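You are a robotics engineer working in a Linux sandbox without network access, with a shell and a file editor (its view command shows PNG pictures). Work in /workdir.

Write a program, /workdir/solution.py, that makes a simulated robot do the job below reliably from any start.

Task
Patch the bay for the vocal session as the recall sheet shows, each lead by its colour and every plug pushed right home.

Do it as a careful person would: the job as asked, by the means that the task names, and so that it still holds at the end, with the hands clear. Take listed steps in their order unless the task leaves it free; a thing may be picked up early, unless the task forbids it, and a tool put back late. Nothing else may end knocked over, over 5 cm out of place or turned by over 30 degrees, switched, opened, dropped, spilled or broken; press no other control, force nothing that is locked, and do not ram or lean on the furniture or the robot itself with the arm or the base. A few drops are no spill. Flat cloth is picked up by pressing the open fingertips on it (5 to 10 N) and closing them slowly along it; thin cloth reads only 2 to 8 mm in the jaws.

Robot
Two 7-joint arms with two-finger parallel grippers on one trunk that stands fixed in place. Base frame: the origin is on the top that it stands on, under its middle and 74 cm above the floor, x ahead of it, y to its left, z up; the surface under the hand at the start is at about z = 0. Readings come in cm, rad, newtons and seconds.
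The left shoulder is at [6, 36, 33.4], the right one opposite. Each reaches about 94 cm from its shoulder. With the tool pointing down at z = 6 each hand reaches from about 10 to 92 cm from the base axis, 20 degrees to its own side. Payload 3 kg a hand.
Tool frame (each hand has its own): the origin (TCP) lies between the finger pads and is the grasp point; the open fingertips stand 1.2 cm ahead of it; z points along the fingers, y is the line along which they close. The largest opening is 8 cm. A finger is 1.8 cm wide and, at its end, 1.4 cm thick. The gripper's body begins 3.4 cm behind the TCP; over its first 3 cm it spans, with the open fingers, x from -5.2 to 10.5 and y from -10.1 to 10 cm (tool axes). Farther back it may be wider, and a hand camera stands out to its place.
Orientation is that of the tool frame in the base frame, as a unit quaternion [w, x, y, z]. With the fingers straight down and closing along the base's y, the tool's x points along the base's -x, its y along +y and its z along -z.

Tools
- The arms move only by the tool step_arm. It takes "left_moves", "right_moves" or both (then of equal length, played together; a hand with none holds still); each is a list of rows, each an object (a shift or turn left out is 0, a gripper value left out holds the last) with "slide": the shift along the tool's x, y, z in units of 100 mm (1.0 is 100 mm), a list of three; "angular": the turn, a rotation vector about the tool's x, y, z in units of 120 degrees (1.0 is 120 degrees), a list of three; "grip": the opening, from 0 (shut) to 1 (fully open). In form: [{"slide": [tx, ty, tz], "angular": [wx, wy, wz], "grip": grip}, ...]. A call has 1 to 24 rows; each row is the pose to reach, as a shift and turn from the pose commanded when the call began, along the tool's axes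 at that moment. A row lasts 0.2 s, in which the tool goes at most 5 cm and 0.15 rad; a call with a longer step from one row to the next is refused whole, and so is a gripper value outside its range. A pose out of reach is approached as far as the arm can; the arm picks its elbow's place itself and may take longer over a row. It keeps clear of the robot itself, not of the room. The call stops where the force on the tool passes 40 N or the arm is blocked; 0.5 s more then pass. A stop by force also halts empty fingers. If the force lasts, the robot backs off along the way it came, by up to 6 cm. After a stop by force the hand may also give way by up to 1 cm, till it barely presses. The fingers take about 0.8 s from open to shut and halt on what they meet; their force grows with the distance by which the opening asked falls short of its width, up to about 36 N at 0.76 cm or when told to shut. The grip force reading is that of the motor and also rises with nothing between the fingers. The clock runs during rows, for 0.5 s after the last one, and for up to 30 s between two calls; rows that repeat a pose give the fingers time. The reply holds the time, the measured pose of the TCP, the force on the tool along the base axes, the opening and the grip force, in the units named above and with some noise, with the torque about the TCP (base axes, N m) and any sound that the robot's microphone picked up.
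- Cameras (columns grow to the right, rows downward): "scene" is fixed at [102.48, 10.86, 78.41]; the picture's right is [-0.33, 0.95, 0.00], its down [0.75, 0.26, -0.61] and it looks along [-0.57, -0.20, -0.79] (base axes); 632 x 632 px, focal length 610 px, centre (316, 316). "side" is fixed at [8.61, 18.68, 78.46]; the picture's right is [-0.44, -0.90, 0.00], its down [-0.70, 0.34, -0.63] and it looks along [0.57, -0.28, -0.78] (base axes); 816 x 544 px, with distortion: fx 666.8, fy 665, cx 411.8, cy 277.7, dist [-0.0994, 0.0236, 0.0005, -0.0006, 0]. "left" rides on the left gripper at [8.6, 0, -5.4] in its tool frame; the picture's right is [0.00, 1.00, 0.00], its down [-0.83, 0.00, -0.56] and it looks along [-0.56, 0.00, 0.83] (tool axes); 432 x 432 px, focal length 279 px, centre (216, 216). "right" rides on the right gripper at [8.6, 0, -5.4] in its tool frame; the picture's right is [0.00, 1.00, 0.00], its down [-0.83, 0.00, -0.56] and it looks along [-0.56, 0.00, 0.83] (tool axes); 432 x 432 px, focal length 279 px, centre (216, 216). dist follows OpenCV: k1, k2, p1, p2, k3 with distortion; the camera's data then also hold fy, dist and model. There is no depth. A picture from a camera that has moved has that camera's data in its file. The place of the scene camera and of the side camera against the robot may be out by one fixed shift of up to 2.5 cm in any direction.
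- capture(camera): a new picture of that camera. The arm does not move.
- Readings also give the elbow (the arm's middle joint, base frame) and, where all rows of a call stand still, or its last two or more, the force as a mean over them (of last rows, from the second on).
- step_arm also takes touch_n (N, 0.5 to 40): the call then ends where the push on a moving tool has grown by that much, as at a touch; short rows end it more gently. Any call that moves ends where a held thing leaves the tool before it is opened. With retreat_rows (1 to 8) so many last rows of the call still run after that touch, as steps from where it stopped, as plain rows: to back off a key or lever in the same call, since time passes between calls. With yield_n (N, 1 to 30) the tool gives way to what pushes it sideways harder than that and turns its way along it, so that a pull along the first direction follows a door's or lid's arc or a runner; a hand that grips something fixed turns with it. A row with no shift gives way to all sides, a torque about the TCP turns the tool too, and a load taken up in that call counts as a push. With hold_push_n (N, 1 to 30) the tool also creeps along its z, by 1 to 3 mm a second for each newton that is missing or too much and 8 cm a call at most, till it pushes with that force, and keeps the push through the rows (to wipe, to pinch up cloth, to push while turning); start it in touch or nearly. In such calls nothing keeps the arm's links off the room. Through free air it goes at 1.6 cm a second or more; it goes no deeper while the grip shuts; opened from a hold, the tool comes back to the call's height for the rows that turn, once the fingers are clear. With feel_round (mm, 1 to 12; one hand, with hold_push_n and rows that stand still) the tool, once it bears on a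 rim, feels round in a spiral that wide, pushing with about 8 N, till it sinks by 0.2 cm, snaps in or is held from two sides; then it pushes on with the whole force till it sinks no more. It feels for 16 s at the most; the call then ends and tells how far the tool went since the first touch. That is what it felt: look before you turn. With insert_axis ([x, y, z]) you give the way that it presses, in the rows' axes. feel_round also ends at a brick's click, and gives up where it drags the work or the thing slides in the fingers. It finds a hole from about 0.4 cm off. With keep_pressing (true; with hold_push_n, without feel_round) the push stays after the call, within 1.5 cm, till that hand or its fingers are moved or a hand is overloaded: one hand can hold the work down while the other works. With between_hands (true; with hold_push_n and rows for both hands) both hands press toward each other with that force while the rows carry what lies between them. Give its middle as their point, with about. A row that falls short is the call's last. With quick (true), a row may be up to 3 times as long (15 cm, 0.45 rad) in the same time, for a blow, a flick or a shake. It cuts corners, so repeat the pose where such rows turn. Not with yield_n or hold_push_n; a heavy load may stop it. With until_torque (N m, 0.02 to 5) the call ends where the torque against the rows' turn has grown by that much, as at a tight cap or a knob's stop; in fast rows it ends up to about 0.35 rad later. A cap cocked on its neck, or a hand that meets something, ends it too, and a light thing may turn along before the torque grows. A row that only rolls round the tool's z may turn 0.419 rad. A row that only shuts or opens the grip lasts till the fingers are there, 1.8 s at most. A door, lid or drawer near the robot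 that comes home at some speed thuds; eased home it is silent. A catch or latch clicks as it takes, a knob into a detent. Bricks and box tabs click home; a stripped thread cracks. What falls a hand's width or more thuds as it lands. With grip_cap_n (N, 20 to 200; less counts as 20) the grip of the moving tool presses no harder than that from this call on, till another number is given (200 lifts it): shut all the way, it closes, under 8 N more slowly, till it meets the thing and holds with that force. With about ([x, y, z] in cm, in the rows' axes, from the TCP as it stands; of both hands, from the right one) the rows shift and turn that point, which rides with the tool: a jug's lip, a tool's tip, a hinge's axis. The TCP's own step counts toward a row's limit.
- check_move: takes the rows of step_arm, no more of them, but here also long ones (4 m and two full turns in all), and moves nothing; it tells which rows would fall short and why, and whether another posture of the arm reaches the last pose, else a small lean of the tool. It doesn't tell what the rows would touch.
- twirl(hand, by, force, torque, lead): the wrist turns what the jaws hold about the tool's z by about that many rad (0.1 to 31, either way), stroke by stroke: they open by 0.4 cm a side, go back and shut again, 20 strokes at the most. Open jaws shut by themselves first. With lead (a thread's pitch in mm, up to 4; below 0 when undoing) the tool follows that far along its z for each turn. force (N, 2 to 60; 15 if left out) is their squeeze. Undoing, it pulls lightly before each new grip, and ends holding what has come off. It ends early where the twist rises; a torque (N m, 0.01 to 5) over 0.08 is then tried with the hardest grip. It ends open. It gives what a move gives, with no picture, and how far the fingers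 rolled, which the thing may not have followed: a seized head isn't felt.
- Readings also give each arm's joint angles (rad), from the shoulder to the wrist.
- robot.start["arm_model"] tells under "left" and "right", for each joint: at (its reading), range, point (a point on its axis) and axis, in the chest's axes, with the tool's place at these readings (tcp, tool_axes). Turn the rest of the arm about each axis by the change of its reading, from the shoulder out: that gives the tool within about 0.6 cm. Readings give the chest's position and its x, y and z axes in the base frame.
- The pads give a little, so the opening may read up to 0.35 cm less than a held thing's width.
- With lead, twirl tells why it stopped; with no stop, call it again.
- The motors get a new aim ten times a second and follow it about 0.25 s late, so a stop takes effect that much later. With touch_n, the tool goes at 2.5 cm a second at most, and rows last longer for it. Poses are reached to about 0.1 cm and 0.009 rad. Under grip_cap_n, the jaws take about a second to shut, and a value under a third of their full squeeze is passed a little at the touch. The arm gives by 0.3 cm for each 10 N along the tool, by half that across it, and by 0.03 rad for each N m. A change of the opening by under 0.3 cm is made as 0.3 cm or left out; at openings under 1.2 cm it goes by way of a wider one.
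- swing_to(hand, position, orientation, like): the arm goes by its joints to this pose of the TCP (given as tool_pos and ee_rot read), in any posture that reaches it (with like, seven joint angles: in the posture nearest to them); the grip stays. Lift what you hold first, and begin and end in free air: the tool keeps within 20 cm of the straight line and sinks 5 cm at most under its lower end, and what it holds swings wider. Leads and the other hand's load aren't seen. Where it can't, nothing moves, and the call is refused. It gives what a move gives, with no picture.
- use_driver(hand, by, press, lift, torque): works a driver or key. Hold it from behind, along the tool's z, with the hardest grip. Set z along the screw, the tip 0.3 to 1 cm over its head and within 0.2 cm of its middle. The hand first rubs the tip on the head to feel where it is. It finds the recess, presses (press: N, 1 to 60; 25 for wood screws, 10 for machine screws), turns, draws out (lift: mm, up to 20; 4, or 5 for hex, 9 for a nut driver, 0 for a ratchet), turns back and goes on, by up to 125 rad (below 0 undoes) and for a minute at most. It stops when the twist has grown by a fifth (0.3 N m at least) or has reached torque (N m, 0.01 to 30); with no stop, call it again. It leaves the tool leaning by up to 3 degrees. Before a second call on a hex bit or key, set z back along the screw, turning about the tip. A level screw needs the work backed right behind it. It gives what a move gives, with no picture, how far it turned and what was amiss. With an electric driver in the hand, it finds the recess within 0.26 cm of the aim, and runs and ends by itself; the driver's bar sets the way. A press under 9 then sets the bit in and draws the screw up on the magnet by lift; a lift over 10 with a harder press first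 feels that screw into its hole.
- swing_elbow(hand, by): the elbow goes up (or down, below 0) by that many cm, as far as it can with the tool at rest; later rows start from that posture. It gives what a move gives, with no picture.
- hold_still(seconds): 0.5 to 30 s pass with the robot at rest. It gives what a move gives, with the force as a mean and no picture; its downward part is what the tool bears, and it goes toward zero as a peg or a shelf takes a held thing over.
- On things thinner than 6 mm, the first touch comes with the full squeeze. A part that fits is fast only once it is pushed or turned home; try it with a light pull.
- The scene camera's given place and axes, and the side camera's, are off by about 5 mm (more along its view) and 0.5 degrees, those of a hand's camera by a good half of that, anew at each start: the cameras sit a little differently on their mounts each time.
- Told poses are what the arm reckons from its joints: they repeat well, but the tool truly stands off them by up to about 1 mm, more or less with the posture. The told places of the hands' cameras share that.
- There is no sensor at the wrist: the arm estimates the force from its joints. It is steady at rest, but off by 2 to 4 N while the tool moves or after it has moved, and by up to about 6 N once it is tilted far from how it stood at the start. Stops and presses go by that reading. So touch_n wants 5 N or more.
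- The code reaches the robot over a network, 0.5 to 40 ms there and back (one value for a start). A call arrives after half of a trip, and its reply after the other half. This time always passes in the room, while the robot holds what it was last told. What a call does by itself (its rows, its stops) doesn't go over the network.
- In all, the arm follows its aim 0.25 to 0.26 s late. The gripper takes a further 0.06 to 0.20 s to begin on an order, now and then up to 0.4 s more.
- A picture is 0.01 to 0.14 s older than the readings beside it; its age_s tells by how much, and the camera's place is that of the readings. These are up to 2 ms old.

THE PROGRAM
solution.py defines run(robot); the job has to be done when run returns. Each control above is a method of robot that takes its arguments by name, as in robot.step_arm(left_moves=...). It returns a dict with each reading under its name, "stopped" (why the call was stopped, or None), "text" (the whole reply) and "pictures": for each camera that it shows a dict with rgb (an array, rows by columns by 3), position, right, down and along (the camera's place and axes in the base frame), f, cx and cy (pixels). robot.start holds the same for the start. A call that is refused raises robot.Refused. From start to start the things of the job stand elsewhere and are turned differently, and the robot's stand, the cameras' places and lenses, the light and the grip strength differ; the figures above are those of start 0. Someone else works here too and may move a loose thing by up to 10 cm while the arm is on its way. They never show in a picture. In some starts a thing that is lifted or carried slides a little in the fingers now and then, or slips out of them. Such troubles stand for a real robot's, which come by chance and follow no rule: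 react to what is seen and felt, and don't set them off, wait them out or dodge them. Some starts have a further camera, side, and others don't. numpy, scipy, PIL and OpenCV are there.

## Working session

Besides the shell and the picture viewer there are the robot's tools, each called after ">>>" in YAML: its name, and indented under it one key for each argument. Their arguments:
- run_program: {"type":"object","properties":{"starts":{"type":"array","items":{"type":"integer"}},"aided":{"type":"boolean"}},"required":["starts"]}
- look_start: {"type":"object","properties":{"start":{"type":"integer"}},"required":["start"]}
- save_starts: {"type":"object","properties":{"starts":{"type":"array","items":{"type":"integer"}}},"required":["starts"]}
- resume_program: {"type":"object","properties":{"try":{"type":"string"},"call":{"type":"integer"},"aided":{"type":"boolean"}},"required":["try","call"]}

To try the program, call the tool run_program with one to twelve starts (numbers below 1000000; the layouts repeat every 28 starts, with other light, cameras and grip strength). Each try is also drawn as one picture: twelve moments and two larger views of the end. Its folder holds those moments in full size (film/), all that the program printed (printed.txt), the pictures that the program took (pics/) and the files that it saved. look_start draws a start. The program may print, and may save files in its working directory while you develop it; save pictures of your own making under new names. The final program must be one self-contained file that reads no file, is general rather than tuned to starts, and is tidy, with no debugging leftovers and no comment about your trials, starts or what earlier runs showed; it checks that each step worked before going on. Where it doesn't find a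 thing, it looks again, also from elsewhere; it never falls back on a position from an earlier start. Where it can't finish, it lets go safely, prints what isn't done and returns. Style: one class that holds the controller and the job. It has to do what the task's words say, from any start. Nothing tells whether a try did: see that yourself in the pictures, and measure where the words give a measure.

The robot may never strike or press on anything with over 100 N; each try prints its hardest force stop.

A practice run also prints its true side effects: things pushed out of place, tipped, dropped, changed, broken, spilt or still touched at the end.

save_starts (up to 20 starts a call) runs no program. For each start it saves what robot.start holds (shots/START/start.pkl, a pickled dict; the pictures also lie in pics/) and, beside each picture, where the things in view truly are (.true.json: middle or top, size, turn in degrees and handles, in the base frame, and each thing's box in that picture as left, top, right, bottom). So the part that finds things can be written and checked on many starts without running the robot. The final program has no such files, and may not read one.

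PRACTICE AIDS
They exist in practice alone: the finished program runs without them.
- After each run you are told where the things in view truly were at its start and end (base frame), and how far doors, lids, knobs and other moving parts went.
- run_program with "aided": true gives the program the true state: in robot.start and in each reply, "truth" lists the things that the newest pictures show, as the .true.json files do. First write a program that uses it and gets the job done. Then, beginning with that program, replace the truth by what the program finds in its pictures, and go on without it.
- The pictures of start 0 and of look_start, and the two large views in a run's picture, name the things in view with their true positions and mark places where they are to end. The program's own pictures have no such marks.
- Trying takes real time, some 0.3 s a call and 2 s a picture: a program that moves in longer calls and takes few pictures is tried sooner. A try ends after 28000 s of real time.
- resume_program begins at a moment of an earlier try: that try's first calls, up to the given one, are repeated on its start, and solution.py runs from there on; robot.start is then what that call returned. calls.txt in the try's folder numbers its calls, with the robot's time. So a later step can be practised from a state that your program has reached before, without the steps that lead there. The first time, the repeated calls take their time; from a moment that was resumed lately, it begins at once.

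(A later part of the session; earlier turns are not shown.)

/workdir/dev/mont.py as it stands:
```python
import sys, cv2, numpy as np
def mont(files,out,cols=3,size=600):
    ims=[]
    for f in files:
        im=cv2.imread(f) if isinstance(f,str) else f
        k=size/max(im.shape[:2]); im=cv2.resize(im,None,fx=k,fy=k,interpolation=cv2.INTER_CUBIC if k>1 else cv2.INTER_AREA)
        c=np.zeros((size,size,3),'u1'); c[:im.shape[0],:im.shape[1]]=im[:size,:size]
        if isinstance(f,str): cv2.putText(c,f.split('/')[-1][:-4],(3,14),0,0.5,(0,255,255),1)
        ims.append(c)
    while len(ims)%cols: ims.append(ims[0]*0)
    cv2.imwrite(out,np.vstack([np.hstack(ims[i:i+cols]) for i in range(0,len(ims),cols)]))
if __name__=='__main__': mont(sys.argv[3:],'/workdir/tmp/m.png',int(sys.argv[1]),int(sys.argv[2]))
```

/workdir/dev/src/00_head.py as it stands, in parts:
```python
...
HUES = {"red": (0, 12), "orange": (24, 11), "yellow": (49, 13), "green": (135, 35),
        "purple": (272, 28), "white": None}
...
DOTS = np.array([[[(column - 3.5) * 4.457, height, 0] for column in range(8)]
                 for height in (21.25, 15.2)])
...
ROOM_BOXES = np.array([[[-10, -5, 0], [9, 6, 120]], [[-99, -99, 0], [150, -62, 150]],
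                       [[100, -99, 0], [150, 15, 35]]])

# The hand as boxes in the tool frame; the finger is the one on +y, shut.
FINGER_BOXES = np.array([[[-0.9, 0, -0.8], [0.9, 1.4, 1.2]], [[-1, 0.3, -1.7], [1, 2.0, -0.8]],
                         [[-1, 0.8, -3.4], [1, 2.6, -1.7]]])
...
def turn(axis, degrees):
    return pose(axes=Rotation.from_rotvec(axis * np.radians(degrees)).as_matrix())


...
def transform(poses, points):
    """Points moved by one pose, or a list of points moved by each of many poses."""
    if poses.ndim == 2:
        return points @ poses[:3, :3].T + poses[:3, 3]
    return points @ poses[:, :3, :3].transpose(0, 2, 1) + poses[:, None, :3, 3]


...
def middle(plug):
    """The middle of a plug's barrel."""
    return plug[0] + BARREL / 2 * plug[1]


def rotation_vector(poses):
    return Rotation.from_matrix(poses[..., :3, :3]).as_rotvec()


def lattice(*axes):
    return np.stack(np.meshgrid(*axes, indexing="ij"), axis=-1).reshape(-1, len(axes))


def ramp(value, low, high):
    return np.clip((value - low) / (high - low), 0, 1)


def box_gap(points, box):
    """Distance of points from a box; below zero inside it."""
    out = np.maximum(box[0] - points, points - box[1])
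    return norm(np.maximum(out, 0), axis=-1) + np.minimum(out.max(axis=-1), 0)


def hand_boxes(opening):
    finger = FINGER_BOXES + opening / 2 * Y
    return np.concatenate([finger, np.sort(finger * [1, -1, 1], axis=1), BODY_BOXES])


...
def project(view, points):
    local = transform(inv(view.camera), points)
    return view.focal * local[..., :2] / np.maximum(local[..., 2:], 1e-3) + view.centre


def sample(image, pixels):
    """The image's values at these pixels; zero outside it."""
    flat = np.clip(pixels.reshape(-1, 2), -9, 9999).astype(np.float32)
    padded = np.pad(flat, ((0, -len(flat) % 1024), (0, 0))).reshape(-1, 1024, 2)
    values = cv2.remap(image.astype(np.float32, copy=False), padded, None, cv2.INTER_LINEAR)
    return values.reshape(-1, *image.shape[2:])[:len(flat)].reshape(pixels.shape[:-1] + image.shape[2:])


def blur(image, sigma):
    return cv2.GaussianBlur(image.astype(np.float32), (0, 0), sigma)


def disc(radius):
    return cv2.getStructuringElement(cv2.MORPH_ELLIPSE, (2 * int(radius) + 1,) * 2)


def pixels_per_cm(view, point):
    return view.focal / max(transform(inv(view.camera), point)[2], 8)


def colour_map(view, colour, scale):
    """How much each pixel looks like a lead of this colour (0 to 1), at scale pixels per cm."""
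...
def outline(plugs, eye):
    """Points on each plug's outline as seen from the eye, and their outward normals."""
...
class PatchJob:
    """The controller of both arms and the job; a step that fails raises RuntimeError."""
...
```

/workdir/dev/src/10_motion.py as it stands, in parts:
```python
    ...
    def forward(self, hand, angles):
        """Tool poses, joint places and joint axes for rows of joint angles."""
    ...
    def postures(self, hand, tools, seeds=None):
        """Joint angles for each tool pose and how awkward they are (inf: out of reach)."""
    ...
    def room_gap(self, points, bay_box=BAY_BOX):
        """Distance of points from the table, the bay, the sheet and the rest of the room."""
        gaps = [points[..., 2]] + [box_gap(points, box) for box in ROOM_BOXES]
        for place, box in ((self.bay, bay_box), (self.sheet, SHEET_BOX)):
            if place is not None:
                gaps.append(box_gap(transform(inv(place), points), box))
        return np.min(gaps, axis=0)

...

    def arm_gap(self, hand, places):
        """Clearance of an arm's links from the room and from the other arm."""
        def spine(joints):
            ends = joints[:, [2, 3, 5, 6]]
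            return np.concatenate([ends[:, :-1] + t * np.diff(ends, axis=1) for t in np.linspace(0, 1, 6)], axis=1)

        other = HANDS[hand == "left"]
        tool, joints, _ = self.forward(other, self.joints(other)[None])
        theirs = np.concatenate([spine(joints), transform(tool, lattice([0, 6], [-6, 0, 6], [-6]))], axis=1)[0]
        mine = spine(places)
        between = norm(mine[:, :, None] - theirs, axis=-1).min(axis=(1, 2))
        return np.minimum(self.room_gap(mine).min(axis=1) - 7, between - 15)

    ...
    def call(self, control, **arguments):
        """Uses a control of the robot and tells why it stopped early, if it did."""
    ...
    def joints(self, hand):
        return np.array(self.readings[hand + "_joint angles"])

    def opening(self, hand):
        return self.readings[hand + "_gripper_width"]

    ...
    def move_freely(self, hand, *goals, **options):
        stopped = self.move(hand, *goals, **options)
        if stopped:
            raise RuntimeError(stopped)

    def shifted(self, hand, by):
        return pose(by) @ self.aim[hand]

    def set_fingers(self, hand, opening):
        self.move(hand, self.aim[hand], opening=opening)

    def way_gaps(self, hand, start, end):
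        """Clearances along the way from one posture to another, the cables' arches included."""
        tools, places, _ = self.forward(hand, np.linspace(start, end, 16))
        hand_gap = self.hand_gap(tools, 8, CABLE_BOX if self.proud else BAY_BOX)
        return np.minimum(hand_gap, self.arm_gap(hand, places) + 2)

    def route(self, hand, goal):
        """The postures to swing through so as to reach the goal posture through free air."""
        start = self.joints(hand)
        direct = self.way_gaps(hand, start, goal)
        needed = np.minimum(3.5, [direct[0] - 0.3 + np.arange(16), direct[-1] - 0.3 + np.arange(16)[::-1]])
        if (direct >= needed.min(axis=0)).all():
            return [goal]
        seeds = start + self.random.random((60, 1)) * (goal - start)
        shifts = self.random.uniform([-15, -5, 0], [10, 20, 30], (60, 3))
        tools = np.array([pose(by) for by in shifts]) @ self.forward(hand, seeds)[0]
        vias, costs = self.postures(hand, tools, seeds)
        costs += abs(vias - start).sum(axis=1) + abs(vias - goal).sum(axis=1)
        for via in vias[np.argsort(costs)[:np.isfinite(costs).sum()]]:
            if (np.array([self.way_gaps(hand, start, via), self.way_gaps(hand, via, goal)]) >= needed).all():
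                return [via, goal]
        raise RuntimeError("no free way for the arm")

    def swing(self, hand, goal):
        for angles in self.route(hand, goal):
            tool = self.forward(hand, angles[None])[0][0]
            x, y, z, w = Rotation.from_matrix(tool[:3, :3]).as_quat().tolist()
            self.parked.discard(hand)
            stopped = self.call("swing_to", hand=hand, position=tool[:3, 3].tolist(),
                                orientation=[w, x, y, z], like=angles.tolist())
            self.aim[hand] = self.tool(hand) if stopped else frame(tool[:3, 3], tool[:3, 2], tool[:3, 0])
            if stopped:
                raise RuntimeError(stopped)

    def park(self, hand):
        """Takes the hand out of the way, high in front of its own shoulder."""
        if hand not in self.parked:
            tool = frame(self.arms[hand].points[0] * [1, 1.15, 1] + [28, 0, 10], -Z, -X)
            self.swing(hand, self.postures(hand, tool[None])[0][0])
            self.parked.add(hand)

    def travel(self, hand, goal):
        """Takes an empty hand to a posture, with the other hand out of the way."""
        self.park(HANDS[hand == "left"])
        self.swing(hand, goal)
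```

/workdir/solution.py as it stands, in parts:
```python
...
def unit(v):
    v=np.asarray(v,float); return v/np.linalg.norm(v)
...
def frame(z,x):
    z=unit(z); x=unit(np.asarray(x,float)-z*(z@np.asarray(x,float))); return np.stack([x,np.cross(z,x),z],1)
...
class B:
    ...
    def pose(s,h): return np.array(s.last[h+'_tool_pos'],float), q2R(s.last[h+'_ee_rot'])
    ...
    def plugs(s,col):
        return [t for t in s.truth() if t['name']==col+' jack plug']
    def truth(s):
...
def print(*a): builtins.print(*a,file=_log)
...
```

```bash
cd /workdir/dev/src; python3 - <<'E'
s=open('10_motion.py').read()
a=s.index("    def way_gaps"); b=s.index("    def swing(")
s=s[:a]+'''    def way_gaps(self, hand, start, end):
        """Clearances along the way from one posture to another, the cables' arches included."""
        tools, places, _ = self.forward(hand, np.linspace(start, end, 16))
        hand_gap = self.hand_gap(tools, 8, CABLE_BOX if self.proud else BAY_BOX)
        return np.minimum(np.minimum(hand_gap, self.arm_gap(hand, places) + 2), 4)

    def route(self, hand, goal):
        """The postures to swing through so as to reach the goal posture through free air."""
        def free(gaps):
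            return (gaps > np.linspace(gaps[0], gaps[-1], len(gaps)) - 1).all()

        start = self.joints(hand)
        if free(self.way_gaps(hand, start, goal)):
            return [goal]
        seeds = start + self.random.random((80, 1)) * (goal - start)
        shifts = self.random.uniform([-15, -5, 0], [10, 20, 30], (80, 3))
        tools = np.array([pose(by) for by in shifts]) @ self.forward(hand, seeds)[0]
        vias, costs = self.postures(hand, tools, seeds)
        costs += abs(vias - start).sum(axis=1) + abs(vias - goal).sum(axis=1)
        for via in vias[np.argsort(costs)[:np.isfinite(costs).sum()]]:
            there = self.way_gaps(hand, start, via)
            if there[-1] > 3 and free(there) and free(self.way_gaps(hand, via, goal)):
                return [via, goal]
        raise RuntimeError("no free way for the arm")

'''+s[b:]
open('10_motion.py','w').write(s)
E
cat > 20_look.py <<'E'
    # ---------------------------------------------------------------- looking

    def as_view(self, name, picture):
        raw, focal = np.asarray(picture["rgb"]), np.array([picture["f"], picture.get("fy", picture["f"])])
        centre = np.array([picture["cx"], picture["cy"]]) - 0.5
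        if "dist" in picture:
            matrix = np.array([[focal[0], 0, centre[0]], [0, focal[1], centre[1]], [0, 0, 1]])
            raw = cv2.undistort(raw, matrix, np.array(picture["dist"]))
        told = frame(picture["position"], np.array(picture["along"]), np.array(picture["right"]))
        view = SimpleNamespace(name=name, raw=raw, focal=focal, centre=centre, told=told)
        if name in HANDS:
            view.tool, view.opening = self.tool(name), self.opening(name)
        return self.develop(view)

    def develop(self, view):
        """Applies the camera's calibration and white balance, and masks the fingers out."""
        view.camera = view.told @ self.correction[view.name]
        view.rgb = (view.raw / self.grey[view.name]).astype(np.float32)
        view.clear = np.ones(view.raw.shape[:2], np.float32)
        if view.name in HANDS:
            tool = view.told @ inv(self.mount[view.name])
            for box in hand_boxes(view.opening)[:6]:
                corners = project(view, transform(tool, lattice(*box.T)))
                cv2.fillConvexPoly(view.clear, cv2.convexHull(corners.astype(np.int32)), 0)
        return view

    def look(self, hand):
        self.call("hold_still", seconds=0.5)
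        self.call("capture", camera=hand)
        return self.as_view(hand, self.readings["pictures"][hand])

    def direction(self, heading, elevation=0):
        return (self.bay @ turn(Z, heading) @ turn(X, elevation))[:3, 1]

    def look_at(self, target, heading, elevation, distance, hands=HANDS, rolls=range(0, 360, 30)):
        """A picture of the target from about this side; roll 0 has the fingers below the camera."""
        cameras, costs = [], []
        for aside, higher, farther, roll in itertools.product((0, -20, 20), (0, 15), (0, 6), rolls):
            away = self.direction(heading + aside, elevation + higher)
            camera = frame(target + (distance + farther) * away, -away, self.direction(heading + aside + 90))
            cameras.append(camera @ turn(Z, roll))
            costs.append(abs(aside) / 8 + higher / 5 + farther / 2)
        options = []
        for hand in hands:
            tools = np.array(cameras) @ inv(self.mount[hand])
            clear = self.hand_gap(tools, 8, CABLE_BOX if self.proud else BAY_BOX) > 2.5
            if clear.any():
                self.assume_parked = True
                angles, cost = self.postures(hand, tools[clear])
                cost += np.array(costs)[clear] + 0.6 * norm(angles - self.joints(hand), axis=1)
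                options.append((cost.min() + 3 * (hand in self.parked), hand, angles[cost.argmin()]))
        cost, hand, angles = min(options, key=lambda option: option[0], default=(np.inf, None, None))
        if not np.isfinite(cost):
            raise RuntimeError("no hand can look from there")
        self.travel(hand, angles)
        if self.opening(hand) < 7:
            self.set_fingers(hand, 8)
        return self.look(hand)

    def views_of(self, target, sides, count, **options):
        """Pictures from the first so many of these sides that a hand can look from."""
        views = []
        for side in sides:
            if len(views) < count:
                try:
                    views.append(self.look_at(target, *side, **options))
                except RuntimeError:
                    continue
        return views

    # ---------------------------------------------------------------- the bay

    def spot_bay(self, views):
        """The bay's rough pose from its blue top; its front faces the robot's middle line."""
        xs, ys = np.arange(15, 95, 0.5), np.arange(-55, 55, 0.5)
        plane = lattice(xs, ys, [BAY_HEIGHT]).reshape(len(xs), len(ys), 3)
        patch = lattice(*[np.arange(-17, 17.1, 0.5)] * 2, [-3])
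        best, found = 0.45, None
        for view in views:
            hue, saturation, _ = cv2.split(cv2.cvtColor(blur(view.rgb, 1), cv2.COLOR_RGB2HSV))
            blue = sample((abs(hue - 212) < 22) & (saturation > 0.42), project(view, plane))
            for yaw in range(-45, 46, 5):
                gap = box_gap(transform(turn(Z, -yaw), patch), BAY_BOX).reshape(69, 69)
                rim = (gap > 0) & (gap < 2.5)
                fit = cv2.filter2D(blue, -1, (gap <= 0) / (gap <= 0).sum() - 0.4 * rim / rim.sum())
                if fit.max() > best:
                    centre = plane[np.unravel_index(fit.argmax(), fit.shape)]
                    best, found = fit.max(), pose(centre) @ turn(Z, yaw + 180 * (centre[1] > 0))
        return found

    def socket_pixels(self, view):
        """The sockets that a picture shows: their places on the bay and their pixels."""
        steps = np.arange(-20, 20, 0.08)
        plane = transform(self.bay, lattice(steps, steps, [0])).reshape(len(steps), len(steps), 3)
        value = sample(view.raw.max(axis=2) * view.clear, project(view, plane))
        ring = (abs(norm(lattice(*[np.arange(-7, 8)] * 2), axis=1) - 6.3) < 0.6).reshape(15, 15)
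        around = cv2.erode(blur(value, 0.8), ring.astype(np.uint8))
        hole = np.log((around + 10) / (blur(value, 1.8) + 10))
        peaks = np.argwhere((hole == cv2.dilate(hole, disc(9))) & (hole > 0.15))
        spots = []
        for i, j in sorted(peaks, key=lambda peak: -hole[tuple(peak)])[:50]:
            near = np.s_[max(i - 6, 0):i + 7, max(j - 6, 0):j + 7]
            inside = norm(plane[near] - plane[i, j], axis=2) < 0.5
            weight = ramp(value[near], around[i, j], (around[i, j] + value[near].min()) / 2) * inside + 1e-9
            spots.append(np.average(plane[near].reshape(-1, 3), axis=0, weights=weight.ravel()))
        spots, grid = np.reshape(spots, (-1, 3)), SOCKETS.reshape(-1, 3)
        best, found = 0, None
        for first, last in itertools.permutations(spots, 2):
            scale = norm(first - last) / norm(grid[0] - grid[7])
            if abs(scale - 1) < 0.12 and unit(first - last) @ self.bay[:3, 0] > 0.9:
                for row in (REAR, FRONT):
                    guess = transform(frame(first, Z, first - last), scale * (grid - SOCKETS[row, 0]))
                    apart = norm(guess[:, None] - spots, axis=2)
                    hit = apart.min(axis=1) < 0.4
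                    score = ramp(apart.min(axis=1), 0.8, 0).sum()
                    if hit.sum() >= 11 and score > best:
                        best, found = score, (grid[hit], project(view, spots[apart.argmin(axis=1)[hit]]))
        return found

    def calibrate(self, hand):
        """Measures the bay's pose and the hand camera's true mount from the sockets."""
        seen = []
        under, over = (150, 180, 210), (-30, 0, 30)
        for heading, elevation, distance, rolls in (
                (0, 75, 26, over), (50, 55, 25, over), (45, 45, 22, under), (0, 42, 21, under),
                (-25, 55, 23, under), (0, 60, 28, under), (20, 65, 30, over), (-20, 50, 28, over)):
            if len(seen) < 4:
                for view in self.views_of(self.bay[:3, 3], [(heading, elevation, distance)], 1,
                                          hands=[hand], rolls=rolls):
                    sockets = self.socket_pixels(view)
                    if sockets:
                        seen.append((view, *sockets))
        if len(seen) < 3:
            raise RuntimeError("the bay's sockets were not found")
        self.adjust(hand, seen)

    def adjust(self, hand, seen):
        def small(values):
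            return pose(values[:3], Rotation.from_rotvec(values[3:6]).as_matrix())

        def bay_pose(values):
            return pose(values[6:9]) @ level @ turn(Z, values[9])

        def misfit(values):
            errors = [values[:6] / [0.4, 0.4, 0.8, 0.007, 0.007, 0.007], values[8:9] / 0.1]
            for view, places, pixels in seen:
                view.camera = view.told @ small(values)
                errors.append((project(view, transform(bay_pose(values), places)) - pixels).ravel())
            return np.concatenate(errors)

        level = pose((BAY_HEIGHT - self.bay[2, 3]) * Z) @ self.bay
        fit = least_squares(misfit, np.zeros(10), loss="soft_l1", x_scale="jac")
        if np.median(abs(fit.fun)) > 1.5:
            raise RuntimeError("the pictures of the bay do not agree")
        self.correction[hand] = small(fit.x)
        self.bay = self.bay_for[hand] = bay_pose(fit.x)
        mount = np.mean([inv(view.tool) @ view.told for view, _, _ in seen], axis=0)
        self.mount[hand] = frame(mount[:3, 3], mount[:3, 2], mount[:3, 0])
        table = transform(self.bay, lattice(np.arange(-16, 16, 0.5), np.arange(8, 16, 0.5), [-BAY_HEIGHT]))
        shades = np.concatenate([sample(view.raw * view.clear[..., None], project(view, table))
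                                 for view, _, _ in seen])
        self.grey[hand] = np.median(shades[shades.min(axis=1) > 0], axis=0)

    def socket_place(self, socket, hand=None):
        return transform(self.bay_for.get(hand, self.bay), SOCKETS[socket])

    # ---------------------------------------------------------------- the sheet

    def climb(self, score, spread, rounds=10, count=200):
        """The values near zero with the best score, by drawing ever closer round the best."""
        mean, scatter = np.zeros(len(spread)), np.diag(np.square(spread))
        for _ in range(rounds):
            values = self.random.multivariate_normal(mean, scatter, count)
            best = values[np.argsort(-score(values))[:count // 10]]
            scatter = 0.3 * scatter + 0.7 * np.cov(best.T)
            mean = best.mean(axis=0)
        return mean, score(mean[None])[0]

    def sheet_pose(self, view):
        """Fits the diagram's two rows of dots to the picture."""
        def poses(values):
            result = np.tile(np.eye(4), (len(values), 1, 1))
            result[:, :3, 3] = values[:, :3] - BAY_HEIGHT * Z
            result[:, :3, :3] = Rotation.from_euler("ZX", values[:, 3:] + [180, SHEET_SLOPE], True).as_matrix()
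            return self.bay @ result

        def score(values):
            return sample(dots, project(view, transform(poses(values), DOTS.reshape(-1, 3)))).mean(axis=1)

        scale = pixels_per_cm(view, transform(self.bay, np.array([0, -20, 11])))
        ground = cv2.medianBlur(view.raw, 2 * int(2.5 * scale) + 1) + 10.0
        ratio = np.log((blur(view.raw, 0.7) + 10) / ground)
        marked = np.maximum(ramp(ratio.mean(axis=2), 0.03, 0.12), ramp(np.ptp(ratio, axis=2), 0.2, 0.5))
        dots = blur(marked, 0.45 * scale) - blur(marked, 1.3 * scale)
        grid = lattice(np.arange(-20, 20, 0.6), np.arange(-32, -4, 0.6), [0], np.arange(-36, 37, 2.5), [0])
        rough = grid[score(grid).argmax()]
        fine, fit = self.climb(lambda values: score(rough + values), [0.4, 0.4, 0.05, 1.5, 0.3])
        return poses((rough + fine)[None])[0] if fit > 0.3 else None

    def read_sheet(self):
        """Finds the sheet and reads off which two sockets each coloured line joins."""
        for side in ((0, 38, 44), (15, 45, 42), (-15, 35, 46), (30, 40, 50)):
            for view in self.views_of(transform(self.bay, np.array([0, -20, 9])), [side], 1, hands=self.bay_for):
                sheet = self.sheet_pose(view)
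                patch = {} if sheet is None else self.lines_on(view, sheet)
                if len({socket for ends in patch.values() for socket in ends}) == 2 * len(HUES):
                    self.sheet, self.patch = sheet, patch
                    return
        raise RuntimeError("the recall sheet could not be read")

    @staticmethod
    def lines_on(view, sheet):
        dots = transform(sheet, DOTS)
        share = np.linspace(0, 1, 30)[:, None]
        lines = dots[REAR][:, None, None] * (1 - share) + dots[FRONT][None, :, None] * share
        patch = {}
        for colour in HUES:
            drawn = sample(colour_map(view, colour, pixels_per_cm(view, dots[0, 4])), project(view, lines)).mean(axis=2)
            rear, front = np.unravel_index(drawn.argmax(), drawn.shape)
            if drawn.max() > 0.5:
                patch[colour] = ((REAR, int(rear)), (FRONT, int(front)))
        return patch

    # ---------------------------------------------------------------- the plugs

    @staticmethod
    def likeness(plugs, views, maps, margin):
        """How well each plug's outline fits the pictures, compared this far in and outside."""
        total = 0
        for view, image in zip(views, maps):
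            points, normals = outline(plugs, view.camera[:3, 3])
            inner = sample(image, project(view, points - margin * normals))
            outer = sample(image, project(view, points + margin * normals))
            body = (inner - outer)[:, METAL == 0].mean(axis=1)
            total = total + body - 0.25 * inner[:, METAL == 1].mean(axis=1)
        return total / len(views)

    @staticmethod
    def varied(plug, values):
        """The plug shifted (sideways, up, along) and tilted (sideways, up) about its barrel."""
        up, side, along = frame(plug[0], plug[1], Z + 1e-3 * Y)[:3, :3].T
        axis = unit(along + values[:, 3:5] @ [side, up])
        centre = middle(plug) + values[:, :3] @ [side, up, along]
        return np.stack([centre - BARREL / 2 * axis, axis], axis=1)

    def refine(self, plug, views, maps, flat):
        """The best fitting plug near this one, and its fit; a flat one stays on the table."""
        free = 0 if flat else 1
        values, fit = self.climb(lambda values: self.likeness(self.varied(plug, values), views, maps, 0.16),
                                 [0.2, 0.2 * free, 0.35, 0.14, 0.14 * free], rounds=9, count=150)
        return self.varied(plug, values[None])[0], fit

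    def search(self, colour, views, centre, extent, height=0):
        """Plugs of a colour round a place, flat on the table or anyhow up to a height; best first."""
        scales = [pixels_per_cm(view, centre) for view in views]
        maps = [colour_map(view, colour, scale) * view.clear for view, scale in zip(views, scales)]
        steps = np.arange(-extent, extent, 0.3)
        places = lattice(centre[0] + steps, centre[1] + steps, BARREL_R + np.arange(0, height + 0.1, 0.35))
        blob = np.min([sample(blur(image, 0.4 * scale) - 0.6 * blur(image, 1.3 * scale), project(view, places))
                       for view, image, scale in zip(views, maps, scales)], axis=0)
        places = places[np.argsort(-blob)[:(blob > 0.25).sum()]]
        places = places[np.sort(np.unique(np.round(places / 0.7), axis=0, return_index=True)[1])[:400]]
        turns = np.arange(130) * 2.4 if height else np.radians(np.arange(0, 360, 12))
        rise = np.linspace(-0.3, 1, 130) if height else 0 * turns
        axes = np.column_stack([np.sqrt(1 - rise ** 2) * np.cos(turns), np.sqrt(1 - rise ** 2) * np.sin(turns), rise])
        rough = []
        for place in places:
            plugs = np.stack([place - BARREL / 2 * axes, axes], axis=1)
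            fits = self.likeness(plugs, views, maps, 0.3)
            rough.append((plugs[fits.argmax()], fits.max()))
        found = []
        for plug, _ in self.distinct(rough, 0.25)[:6]:
            for start in (plug, np.array([plug[0] + BARREL * plug[1], -plug[1]])):
                found.append(self.refine(start, views, maps, flat=not height))
        return self.distinct(found, 0.3)

    @staticmethod
    def distinct(found, least):
        kept = []
        for plug, fit in sorted(found, key=lambda item: -item[1]):
            if fit > least and all(norm(middle(plug) - middle(other)) > 1.2 for other, _ in kept):
                kept.append((plug, fit))
        return kept

E
cat > 90_tail.py <<'E'
    # ---------------------------------------------------------------- the job

    def prepare(self):
        for hand in HANDS:
            self.move_freely(hand, self.shifted(hand, max(0, 40 - self.aim[hand][2, 3]) * Z), opening=8)
        for hand in HANDS:
            self.park(hand)
        views = []
        for name in sorted(set(self.grey) - set(HANDS)):
            self.call("capture", camera=name)
            self.bay = self.spot_bay([self.as_view(name, self.readings["pictures"][name])])
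            if self.bay is not None:
                break
        self.sheet = self.bay @ pose([0, -6, -BAY_HEIGHT]) @ turn(Z, 180) @ turn(X, SHEET_SLOPE)
        self.calibrate("left")
        self.read_sheet()
        self.calibrate("right")

    def work(self):
        self.prepare()
        for x in (-17, 0, 17):
            self.views_of(transform(self.bay, np.array([x, 12, -5])), [(30, 80, 34)], 1)
        for x in (-12, 12):
            self.views_of(transform(self.bay, np.array([x, 12, -5])), [(70, 60, 24), (-30, 60, 24)], 2, hands=["left"])


def run(robot):
    PatchJob(robot).work()
E
cat > ../dbg.py <<'E'


# ======================= development harness
import pickle, time, traceback, builtins
np.set_printoptions(precision=2, suppress=True, linewidth=200)
_log = open("log.txt", "w", buffering=1)
def log(*a): builtins.print(*a, file=_log)
class Proxy:
    def __init__(s, r): s.r = r; s.start = r.start; s.Refused = r.Refused; s.n = 0; s.truth = None
    def __getattr__(s, name):
        def f(**kw):
            try: o = getattr(s.r, name)(**kw)
            except s.Refused as e:
                log('   REFUSED', name, e); raise
            s.n += 1; s.truth = o.get('truth')
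            h = kw.get('hand') or ('left' if 'left_moves' in kw else 'right' if 'right_moves' in kw else None)
            if h:
                extra = {k: v for k, v in o.items() if 'sound' in k or 'heard' in k or 'went' in k}
                log('   #%d t%.0f' % (s.n, o['time_s']), name[:5], h[0], o[h + '_tool_pos'], 'F', o[h + '_contact_force'], 'w', o[h + '_gripper_width'],
                    'q', np.round(o[h + '_joint angles'], 1).tolist(), (o['stopped'] or '').split(';')[0][-70:], list(extra.values()) or '')
            return o
        return f
def fmt(v):
    if isinstance(v, np.ndarray): return str(np.round(v[:3, 2:].T if v.shape == (4, 4) else v, 2).tolist()) if v.size <= 16 else 'arr'
    if isinstance(v, SimpleNamespace): return 'v%d' % v.n if hasattr(v, 'raw') else fmt(vars(v))
    if isinstance(v, (list, tuple)): return '(' + ', '.join(fmt(x) for x in v) + ')'
    if isinstance(v, dict): return '{' + ', '.join(f'{k}:{fmt(x)}' for k, x in v.items()) + '}'
    if isinstance(v, (float, np.floating)): return '%.2f' % v
    return str(v)
def state(j): return {k: getattr(j, k) for k in ('arms', 'grey', 'correction', 'mount', 'bay', 'bay_for', 'sheet', 'patch', 'proud', 'loose', 'parked', 'aim')}
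def true_plugs(j, colour):
    return [(t['centre'], t.get('yaw'), t.get('tilt')) for t in j.robot.truth or [] if t['name'] == f'{colour} jack plug']
def trace(name, before=False):
    if not hasattr(PatchJob, name): return
    static = isinstance(PatchJob.__dict__[name], staticmethod); g = getattr(PatchJob, name)
    def f(self, *a, **k):
        t = time.time()
        if a and isinstance(a[0], str) and a[0] in HUES and before: self.colour = a[0]
        if before:
            log('>', name, fmt(a), '#%d' % self.robot.n)
            pickle.dump(state(self), open('s%03d.pkl' % self.robot.n, 'wb'))
        try: r = g(*a, **k) if static else g(self, *a, **k)
        except RuntimeError as e:
            log('! ', name, 'failed:', e); raise
        c = next((x for x in a if isinstance(x, str) and x in HUES), None)
        log('<', name, '' if before else fmt(a), '->', fmt(r), '%.1fs' % (time.time() - t), ('TRUE %s' % true_plugs(self, c)) if c and self.robot.truth else '')
        return r
    setattr(PatchJob, name, f)
_as_view = PatchJob.as_view
def as_view(self, name, picture):
    v = _as_view(self, name, picture); v.n = self.nv = getattr(self, 'nv', -1) + 1
    d = {k: x for k, x in vars(v).items() if k not in ('raw', 'rgb', 'clear')}
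    d['png'] = cv2.imencode('.png', v.raw)[1]; d['truth'] = self.robot.truth; d['state'] = state(self)
    pickle.dump(d, open('v%03d.pkl' % v.n, 'wb')); log('   view v%d' % v.n, name)
    return v
PatchJob.as_view = as_view
_adjust = PatchJob.adjust
def adjust(self, hand, seen):
    _adjust(self, hand, seen); c = self.correction[hand]
    log('calib', hand, [len(s[1]) for s in seen], c[:3, 3], np.degrees(rotation_vector(c)), 'bay', self.bay[:3, 3], np.degrees(rotation_vector(self.bay))[2].round(2), 'grey', self.grey[hand])
PatchJob.adjust = adjust
for n in ('spot_bay', 'sheet_pose', 'lines_on', 'search', 'held_plug', 'seating', 'confirm', 'choose_grasp', 'choose_seat'): trace(n)
for n in ('advance', 'pick', 'carry', 'insert', 'release', 'recover', 'relay', 'unplug', 'inspect', 'find', 'survey', 'reseat'): trace(n, True)
_look_at = PatchJob.look_at
def look_at(self, *a, **k):
    try: return _look_at(self, *a, **k)
    except RuntimeError as e:
        log('!  look_at', fmt(a), e); raise
PatchJob.look_at = look_at
def run(robot):
    t = time.time(); j = PatchJob(Proxy(robot))
    try: j.work()
    except Exception: log(traceback.format_exc())
    log('END', fmt(j.proud), '%.0fs' % (time.time() - t))
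E
cat > ../build.sh <<'E'
cd /workdir/dev; cat src/*.py > sol.py
if [ "$1" = final ]; then cp sol.py ../solution.py; else cat sol.py dbg.py $@ > ../solution.py; fi
python3 -m py_compile ../solution.py
E
cat > ../off.py <<'E'
import pickle, glob, time, sys
from sol import *
from mont import mont
np.set_printoptions(precision=2, suppress=True, linewidth=200)
def job(start=0):
    o=pickle.load(open(f'/workdir/shots/{start%28}/start.pkl','rb'))
    return PatchJob(SimpleNamespace(start=o,Refused=KeyError))
def load(run,n,j=None,last=False):
    d=pickle.load(open(f'/workdir/runs/{run}/v{n:03d}.pkl','rb'))
    if j is None:
        j=job(); st=pickle.load(open(sorted(glob.glob(f'/workdir/runs/{run}/v*.pkl'))[-1],'rb'))['state'] if last else d['state']
        vars(j).update(st)
    v=SimpleNamespace(**d); v.raw=cv2.imdecode(d['png'],1)
    return j,j.develop(v)
def show(v,plugs=(),k=2,gain=None,img=None):
    im=v.raw[:,:,::-1] if img is None else cv2.cvtColor((np.clip(img,0,1)*255).astype('u1'),cv2.COLOR_GRAY2BGR)
    im=cv2.resize(im,None,fx=k,fy=k,interpolation=cv2.INTER_CUBIC)
    if gain: im=cv2.convertScaleAbs(im,alpha=gain)
    for p in plugs:
        for uv in project(v,outline(np.array(p)[None],v.camera[:3,3])[0][0]): cv2.circle(im,tuple(int(x) for x in (uv+.5)*k),1,(255,0,255),-1)
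    cv2.putText(im,'v%d %s'%(v.n,v.name),(3,22),0,.8,(0,255,255),2)
    return im
def truth(v,colour):
    return [t for t in v.truth or [] if t['name']==colour+' jack plug']
if __name__=='__main__':
    run=sys.argv[1]; ims=[]
    for a in sys.argv[4:]:
        lo,hi=(a.split('-')+[a])[:2]
        for n in range(int(lo),int(hi)+1):
            v=load(run,n)[1]; ims.append(show(v,gain=min(1.6,150/np.median(v.raw))))
    mont(ims,'/workdir/tmp/m.png',int(sys.argv[2]),int(sys.argv[3]))
E
cd ..; sh build.sh; python3 - <<'E'
from off import *
for s in range(0,28,2):
    j=job(s); t=time.time()
    print(s,[ (n,None if b is None else (b[:2,3].tolist(),round(np.degrees(rotation_vector(b))[2]))) for n in j.grey if n not in HANDS for b in [j.spot_bay([j.as_view(n,j.robot.start['pictures'][n])])]],round(time.time()-t,1))
v=j.as_view('left',j.robot.start['pictures']['left']); print(inv(v.tool)@v.told, j.mount['left'])
for h in HANDS:
    t=time.time()
    tool = frame(j.arms[h].points[0] * [1, 1.15, 1] + [28, 0, 10], -Z, -X)
    print(j.postures(h,tool[None]),time.time()-t)
E
```

```text
0 [('scene', ([54.0, -20.0], 0)), ('side', ([51.0, -19.5], 0))] 0.1
2 [('scene', ([50.0, -22.5], -5)), ('side', ([47.5, -22.5], -5))] 0.1
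4 [('scene', ([51.5, -28.0], -5)), ('side', None)] 0.1
6 [('scene', ([53.0, -18.0], 5)), ('side', ([49.0, -19.5], 0))] 0.1
8 [('scene', ([53.0, -21.5], 0)), ('side', ([50.5, -22.0], 0))] 0.1
10 [('scene', ([51.0, -22.0], 0)), ('side', ([50.0, -23.0], -5))] 0.1
12 [('scene', ([51.5, -18.5], -5)), ('side', ([52.0, -18.5], 0))] 0.1
14 [('scene', ([55.0, -20.5], 0)), ('side', ([51.5, -21.0], 0))] 0.1
16 [('scene', ([50.5, -22.0], 0)), ('side', ([56.5, -21.5], 0))] 0.1
18 [('scene', ([52.0, -21.0], 0)), ('side', ([54.0, -20.0], 0))] 0.1
20 [('scene', ([49.0, -20.0], 0)), ('side', ([54.0, -19.5], 0))] 0.1
22 [('scene', ([56.5, -19.5], 5)), ('side', ([56.5, -18.0], 5))] 0.1
24 [('scene', ([51.0, -20.0], -5)), ('side', ([50.5, -21.5], 0))] 0.1
26 [('scene', ([52.0, -20.0], 0)), ('side', ([52.0, -20.5], 0))] 0.1
[[-0.   -0.83 -0.56  8.61]
 [ 1.   -0.    0.   -0.08]
 [-0.   -0.56  0.83 -5.4 ]
 [ 0.    0.    0.    1.  ]] [[ 0.   -0.83 -0.56  8.6 ]
 [ 1.    0.    0.    0.  ]
 [ 0.   -0.56  0.83 -5.4 ]
 [ 0.    0.    0.    1.  ]]
(array([[-0.15, -0.89, -0.03,  2.56, -0.02,  1.47, -0.17]]), array([0.3])) 0.011271238327026367
(array([[-0.2 , -0.89,  0.01,  2.56,  0.01,  1.47, -0.2 ]]), array([0.3])) 0.011446237564086914
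```

```bash
cd /workdir/dev/src; python3 - <<'E'
s=open('10_motion.py').read()
a=s.index("    def arm_gap"); b=s.index("    @staticmethod\n    def ball_gaps")
s=s[:a]+'''    def arm_gap(self, hand, places):
        """Clearance of an arm's links from the room and from where the other arm parks."""
        ends = places[:, [2, 3, 5, 6]]
        links = np.concatenate([ends[:, :-1] + t * np.diff(ends, axis=1) for t in np.linspace(0, 1, 6)], axis=1)
        other = box_gap(links * [1, -1 if hand == "left" else 1, 1], PARK_BOX)
        return np.minimum(self.room_gap(links), other).min(axis=1) - 7

'''+s[b:]
s=s.replace("tool = frame(self.arms[hand].points[0] * [1, 1.15, 1] + [28, 0, 10], -Z, -X)",'tool = frame(PARK_PLACE * [1, 1 if hand == "left" else -1, 1], -Z, -X)')
open('10_motion.py','w').write(s)
s=open('00_head.py').read()
s=s.replace("""[[100, -99, 0], [150, 15, 35]]])
""","""[[100, -99, 0], [150, 15, 35]]])
PARK_PLACE = np.array([32, 44, 45])  # of the left hand; the right one parks opposite
PARK_BOX = np.array([[-25, 28, 36], [39, 60, 90]])
""")
open('00_head.py','w').write(s)
s=open('20_look.py').read()
s=s.replace("                self.assume_parked = True\n","")
open('20_look.py','w').write(s)
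E
cd ..; sh build.sh
```

```text
(no output)
```

>>> run_program:
  starts: [7]
  aided: true

```text
start 7: the program ran to its end; ended at 25 s after 20 calls; force stops 0; side effects: none; picture: runs/013_start7/film.png
truly, at the start (base frame, cm): green jack lead middle [57.0, 2.6, 0.4]; green jack plug middle [58.9, -7.2, 0.7], turned 180.0 degrees; green jack plug middle [54.9, -7.2, 0.7], turned 180.0 degrees; red jack lead middle [39.8, 0.4, 0.4]; red jack plug middle [39.9, -9.5, 0.7], turned 169.0 degrees; red jack plug middle [36.0, -8.8, 0.7], turned 169.0 degrees; yellow jack lead middle [71.3, -8.3, 0.4]; yellow jack plug middle [77.3, -16.3, 0.7], turned -155.0 degrees; yellow jack plug middle [73.7, -18.0, 0.7], turned -155.0 degrees; purple jack lead middle [32.5, 5.6, 0.4]; purple jack plug middle [30.8, -4.3, 0.7], turned 159.0 degrees; purple jack plug middle [27.1, -2.8, 0.7], turned 159.0 degrees; orange jack lead middle [47.1, 5.7, 0.4]; orange jack plug middle [50.4, -3.8, 0.7], turned -172.0 degrees; orange jack plug middle [46.4, -4.3, 0.7], turned -172.0 degrees; white jack lead middle [66.5, -0.6, 0.7]
truly, at the end (base frame, cm): green jack lead middle [57.0, 2.6, 0.4]; green jack plug middle [58.9, -7.2, 0.7], turned 180.0 degrees; green jack plug middle [54.9, -7.2, 0.7], turned 180.0 degrees; red jack lead middle [39.8, 0.4, 0.4]; red jack plug middle [39.9, -9.5, 0.7], turned 169.0 degrees; red jack plug middle [36.0, -8.8, 0.7], turned 169.0 degrees; yellow jack lead middle [71.3, -8.3, 0.4]; yellow jack plug middle [77.3, -16.3, 0.7], turned -155.0 degrees; yellow jack plug middle [73.7, -18.0, 0.7], turned -155.0 degrees; purple jack lead middle [32.5, 5.6, 0.4]; purple jack plug middle [30.8, -4.3, 0.7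], turned 159.0 degrees; purple jack plug middle [27.1, -2.8, 0.7], turned 159.0 degrees; orange jack lead middle [47.1, 5.7, 0.4]; orange jack plug middle [50.4, -3.8, 0.7], turned -172.0 degrees; orange jack plug middle [46.4, -4.3, 0.7], turned -172.0 degrees; white jack lead middle [66.5, -0.6, 0.7]
```

```bash
cd /workdir; cut -c1-220 runs/013_start7/log.txt
```

```text
   #1 t1 step_ l [58.79, 18.36, 40.04] F [-0.2, -1.3, -1.0] w 8.0 q [0.2, -0.0, 0.1, 1.9, 0.0, 1.2, 0.3]  
   #2 t3 step_ r [45.81, -28.09, 39.98] F [1.5, -1.3, 0.7] w 8.0 q [0.1, -0.5, 0.1, 2.4, 0.0, 1.2, 0.2]  
   #3 t5 swing l [31.94, 44.01, 45.02] F [1.2, 0.1, -0.6] w 8.0 q [-0.2, -0.9, -0.0, 2.5, -0.0, 1.5, -0.2]  
   #4 t7 swing r [32.11, -43.95, 45.01] F [1.2, 0.7, 1.3] w 8.0 q [-0.2, -0.9, -0.0, 2.5, -0.0, 1.5, -0.3]  
   view v0 scene
< spot_bay ((v0)) -> [[0.0, 0.0, 1.0], [53.0, -23.5, 5.0]] 0.1s 
   #6 t10 swing l [55.01, -15.86, 20.24] F [-0.1, -1.5, 0.5] w 8.0 q [0.5, 0.6, 0.2, 1.7, 1.0, 0.9, 1.0]  
   view v1 left
   #9 t14 swing l [48.78, -12.17, 15.8] F [-0.1, -2.7, -0.2] w 8.0 q [0.3, 0.5, 0.4, 2.1, 2.2, 0.6, 0.0]  
   view v2 left
   #12 t18 swing l [49.84, -17.52, 16.47] F [0.2, -1.0, 1.2] w 8.0 q [0.6, 0.5, 0.2, 1.8, 0.3, 0.5, 0.2]  
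   view v3 left
   #15 t21 swing l [54.98, -17.22, 15.41] F [-1.8, -0.3, -1.8] w 8.0 q [0.5, 0.8, 0.3, 1.4, 0.2, 1.0, -0.6]  
   view v4 left
calib left [16, 16, 16, 16] [-0.26 -0.17  0.14] [ 0.14  0.08 -0.1 ] bay [ 51.97 -20.93   5.  ] 0.01 grey [120.1  117.74 104.25]
   #18 t24 swing l [54.05, -15.81, 38.2] F [0.0, -1.0, -1.1] w 8.0 q [0.4, 0.5, 0.4, 1.3, 0.3, 1.3, -0.5]  
   view v5 left
Traceback (most recent call last):
  File "solution.py", line 780, in run
    try: j.work()
         ~~~~~~^^
  File "solution.py", line 700, in work
    self.prepare()
    ~~~~~~~~~~~~^^
  File "solution.py", line 696, in prepare
    self.read_sheet()
    ~~~~~~~~~~~~~~~^^
  File "solution.py", line 600, in read_sheet
    sheet = self.sheet_pose(view)
  File "solution.py", line 750, in f
    try: r = g(*a, **k) if static else g(self, *a, **k)
                                       ~^^^^^^^^^^^^^^^
  File "solution.py", line 587, in sheet_pose
    ground = cv2.medianBlur(view.raw, 2 * int(2.5 * scale) + 1) + 10.0
                                          ~~~^^^^^^^^^^^^^
TypeError: only length-1 arrays can be converted to Python scalars

END {} 13s
```

```bash
cd /workdir/dev; sed -i 's/return view.focal \/ max/return view.focal[0] \/ max/' src/00_head.py; sh build.sh; python3 - <<'E'
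from off import *
j,v=load('013_start7',5); t=time.time(); s=j.sheet_pose(v); print(s,time.time()-t); print(j.lines_on(v,s))
im=show(v)
for uv in project(v,transform(s,np.vstack([DOTS.reshape(-1,3),lattice([-21,21],[0,30.5],[0])]))): cv2.circle(im,tuple(int(x) for x in (uv+.5)*2),3,(255,0,255),-1)
ims=[im]
for n in(1,2):
    j,v=load('013_start7',n,j); P=[]
    for c in HUES:
        t=time.time(); f=j.search(c,[v],np.array([52,-8,0]),28); P+=[p for p,_ in f]
        print(c,[((p[0]+.4*p[1])[:2].round(2).tolist(),round(np.degrees(np.arctan2(p[1,0],-p[1,1]))),round(s,2).item()) for p,s in f],[(t['centre'][:2],t['yaw']) for t in truth(v,c)],round(time.time()-t,1))
    ims.append(show(v,P))
mont(ims,'../tmp/m.png',3,640)
E
```

```text
[[ -1.     0.05  -0.08  57.49]
 [ -0.09  -0.5    0.86 -30.31]
 [ -0.     0.87   0.5    0.22]
 [  0.     0.     0.     1.  ]] 0.281496524810791
{'red': ((0, 1), (1, 0)), 'orange': ((0, 4), (1, 6)), 'yellow': ((0, 2), (1, 2)), 'green': ((0, 0), (1, 3)), 'purple': ((0, 3), (1, 1)), 'white': ((0, 7), (1, 5))}
red [([39.82, -9.45], 165, 0.8299999833106995)] [([39.9, -9.5], 169.0), ([36.0, -8.8], 169.0)] 0.1
orange [([56.9, -34.87], -84, 0.5799999833106995), ([50.45, -3.6], -169, 0.5699999928474426)] [([50.4, -3.8], -172.0), ([46.4, -4.3], -172.0)] 0.2
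yellow [([72.27, -15.58], -156, 0.44999998807907104), ([78.1, -30.68], -112, 0.4300000071525574), ([70.3, -10.31], 21, 0.41999998688697815), ([70.2, -12.41], 38, 0.4000000059604645), ([77.76, -15.74], -139, 0.3400000035762787)] [([77.3, -16.3], -155.0), ([73.7, -18.0], -155.0)] 0.3
green [([54.88, -6.84], 179, 0.8600000143051147), ([58.9, -6.87], 179, 0.6200000047683716)] [([58.9, -7.2], 180.0), ([54.9, -7.2], 180.0)] 0.2
purple [] [([30.8, -4.3], 159.0), ([27.1, -2.8], 159.0)] 0.0
white [([61.76, -30.41], 102, 0.5400000214576721), ([64.17, -8.16], -15, 0.47999998927116394), ([62.85, -6.23], -37, 0.4699999988079071), ([49.96, -16.46], 104, 0.46000000834465027), ([41.69, -19.33], -177, 0.46000000834465027), ([56.82, -4.62], -10, 0.4300000071525574)] [] 0.5
red [([81.74, -35.77], -137, 0.44999998807907104)] [([39.9, -9.5], 169.0), ([36.0, -8.8], 169.0)] 0.1
orange [([58.14, -36.24], -79, 0.5699999928474426)] [([50.4, -3.8], -172.0), ([46.4, -4.3], -172.0)] 0.1
yellow [([73.67, -18.02], -155, 0.9200000166893005), ([77.27, -16.24], -154, 0.9200000166893005), ([77.37, -30.1], 47, 0.5199999809265137), ([75.07, -12.95], 45, 0.5)] [([77.3, -16.3], -155.0), ([73.7, -18.0], -155.0)] 0.3
green [] [([58.9, -7.2], 180.0), ([54.9, -7.2], 180.0)] 0.0
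purple [] [([30.8, -4.3], 159.0), ([27.1, -2.8], 159.0)] 0.0
white [([76.77, -12.56], 28, 0.5600000023841858), ([37.64, -30.25], 88, 0.5199999809265137), ([62.08, -7.26], -12, 0.5099999904632568), ([62.0, -30.81], 108, 0.4699999988079071), ([70.23, -18.3], 63, 0.4699999988079071)] [] 0.5
```

View /workdir/tmp/m.png

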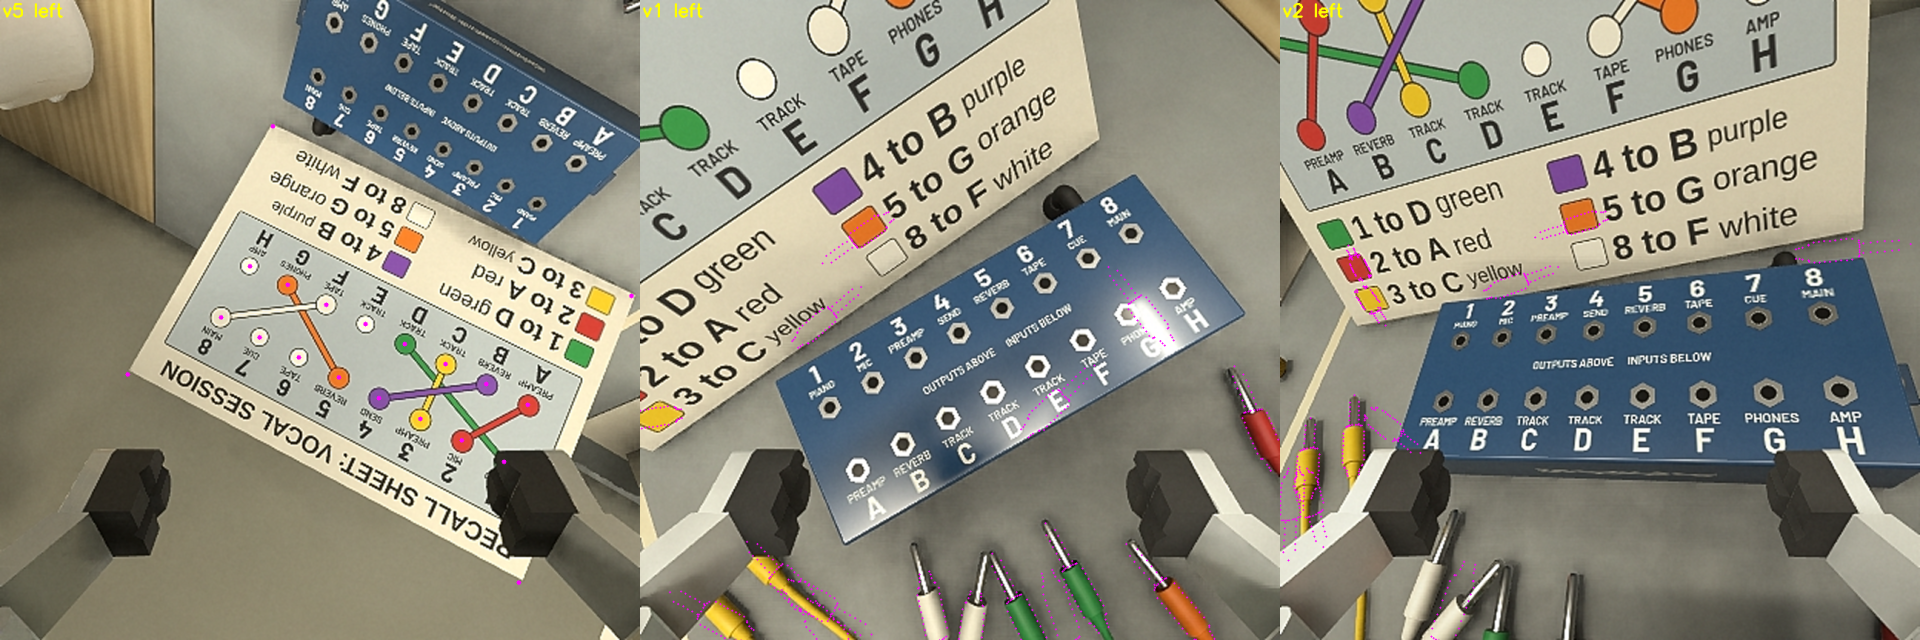

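```bash
cd /workdir/dev; python3 - <<'E'
s=open('src/20_look.py').read()
s=s.replace("""        for side in ((0, 38, 44), (15, 45, 42), (-15, 35, 46), (30, 40, 50)):
            for view in self.views_of(transform(self.bay, np.array([0, -20, 9])), [side], 1, hands=self.bay_for):
""","""        diagram = transform(self.bay, np.array([0, -20, 10]))
        for side in ((0, 35, 42), (15, 45, 42), (-15, 35, 46), (30, 40, 50)):
            for view in self.views_of(diagram, [side], 1, hands=self.bay_for, rolls=(0, 90, 180, 270)):
""")
open('src/20_look.py','w').write(s)
E
sh build.sh
```

```text
(no output)
```

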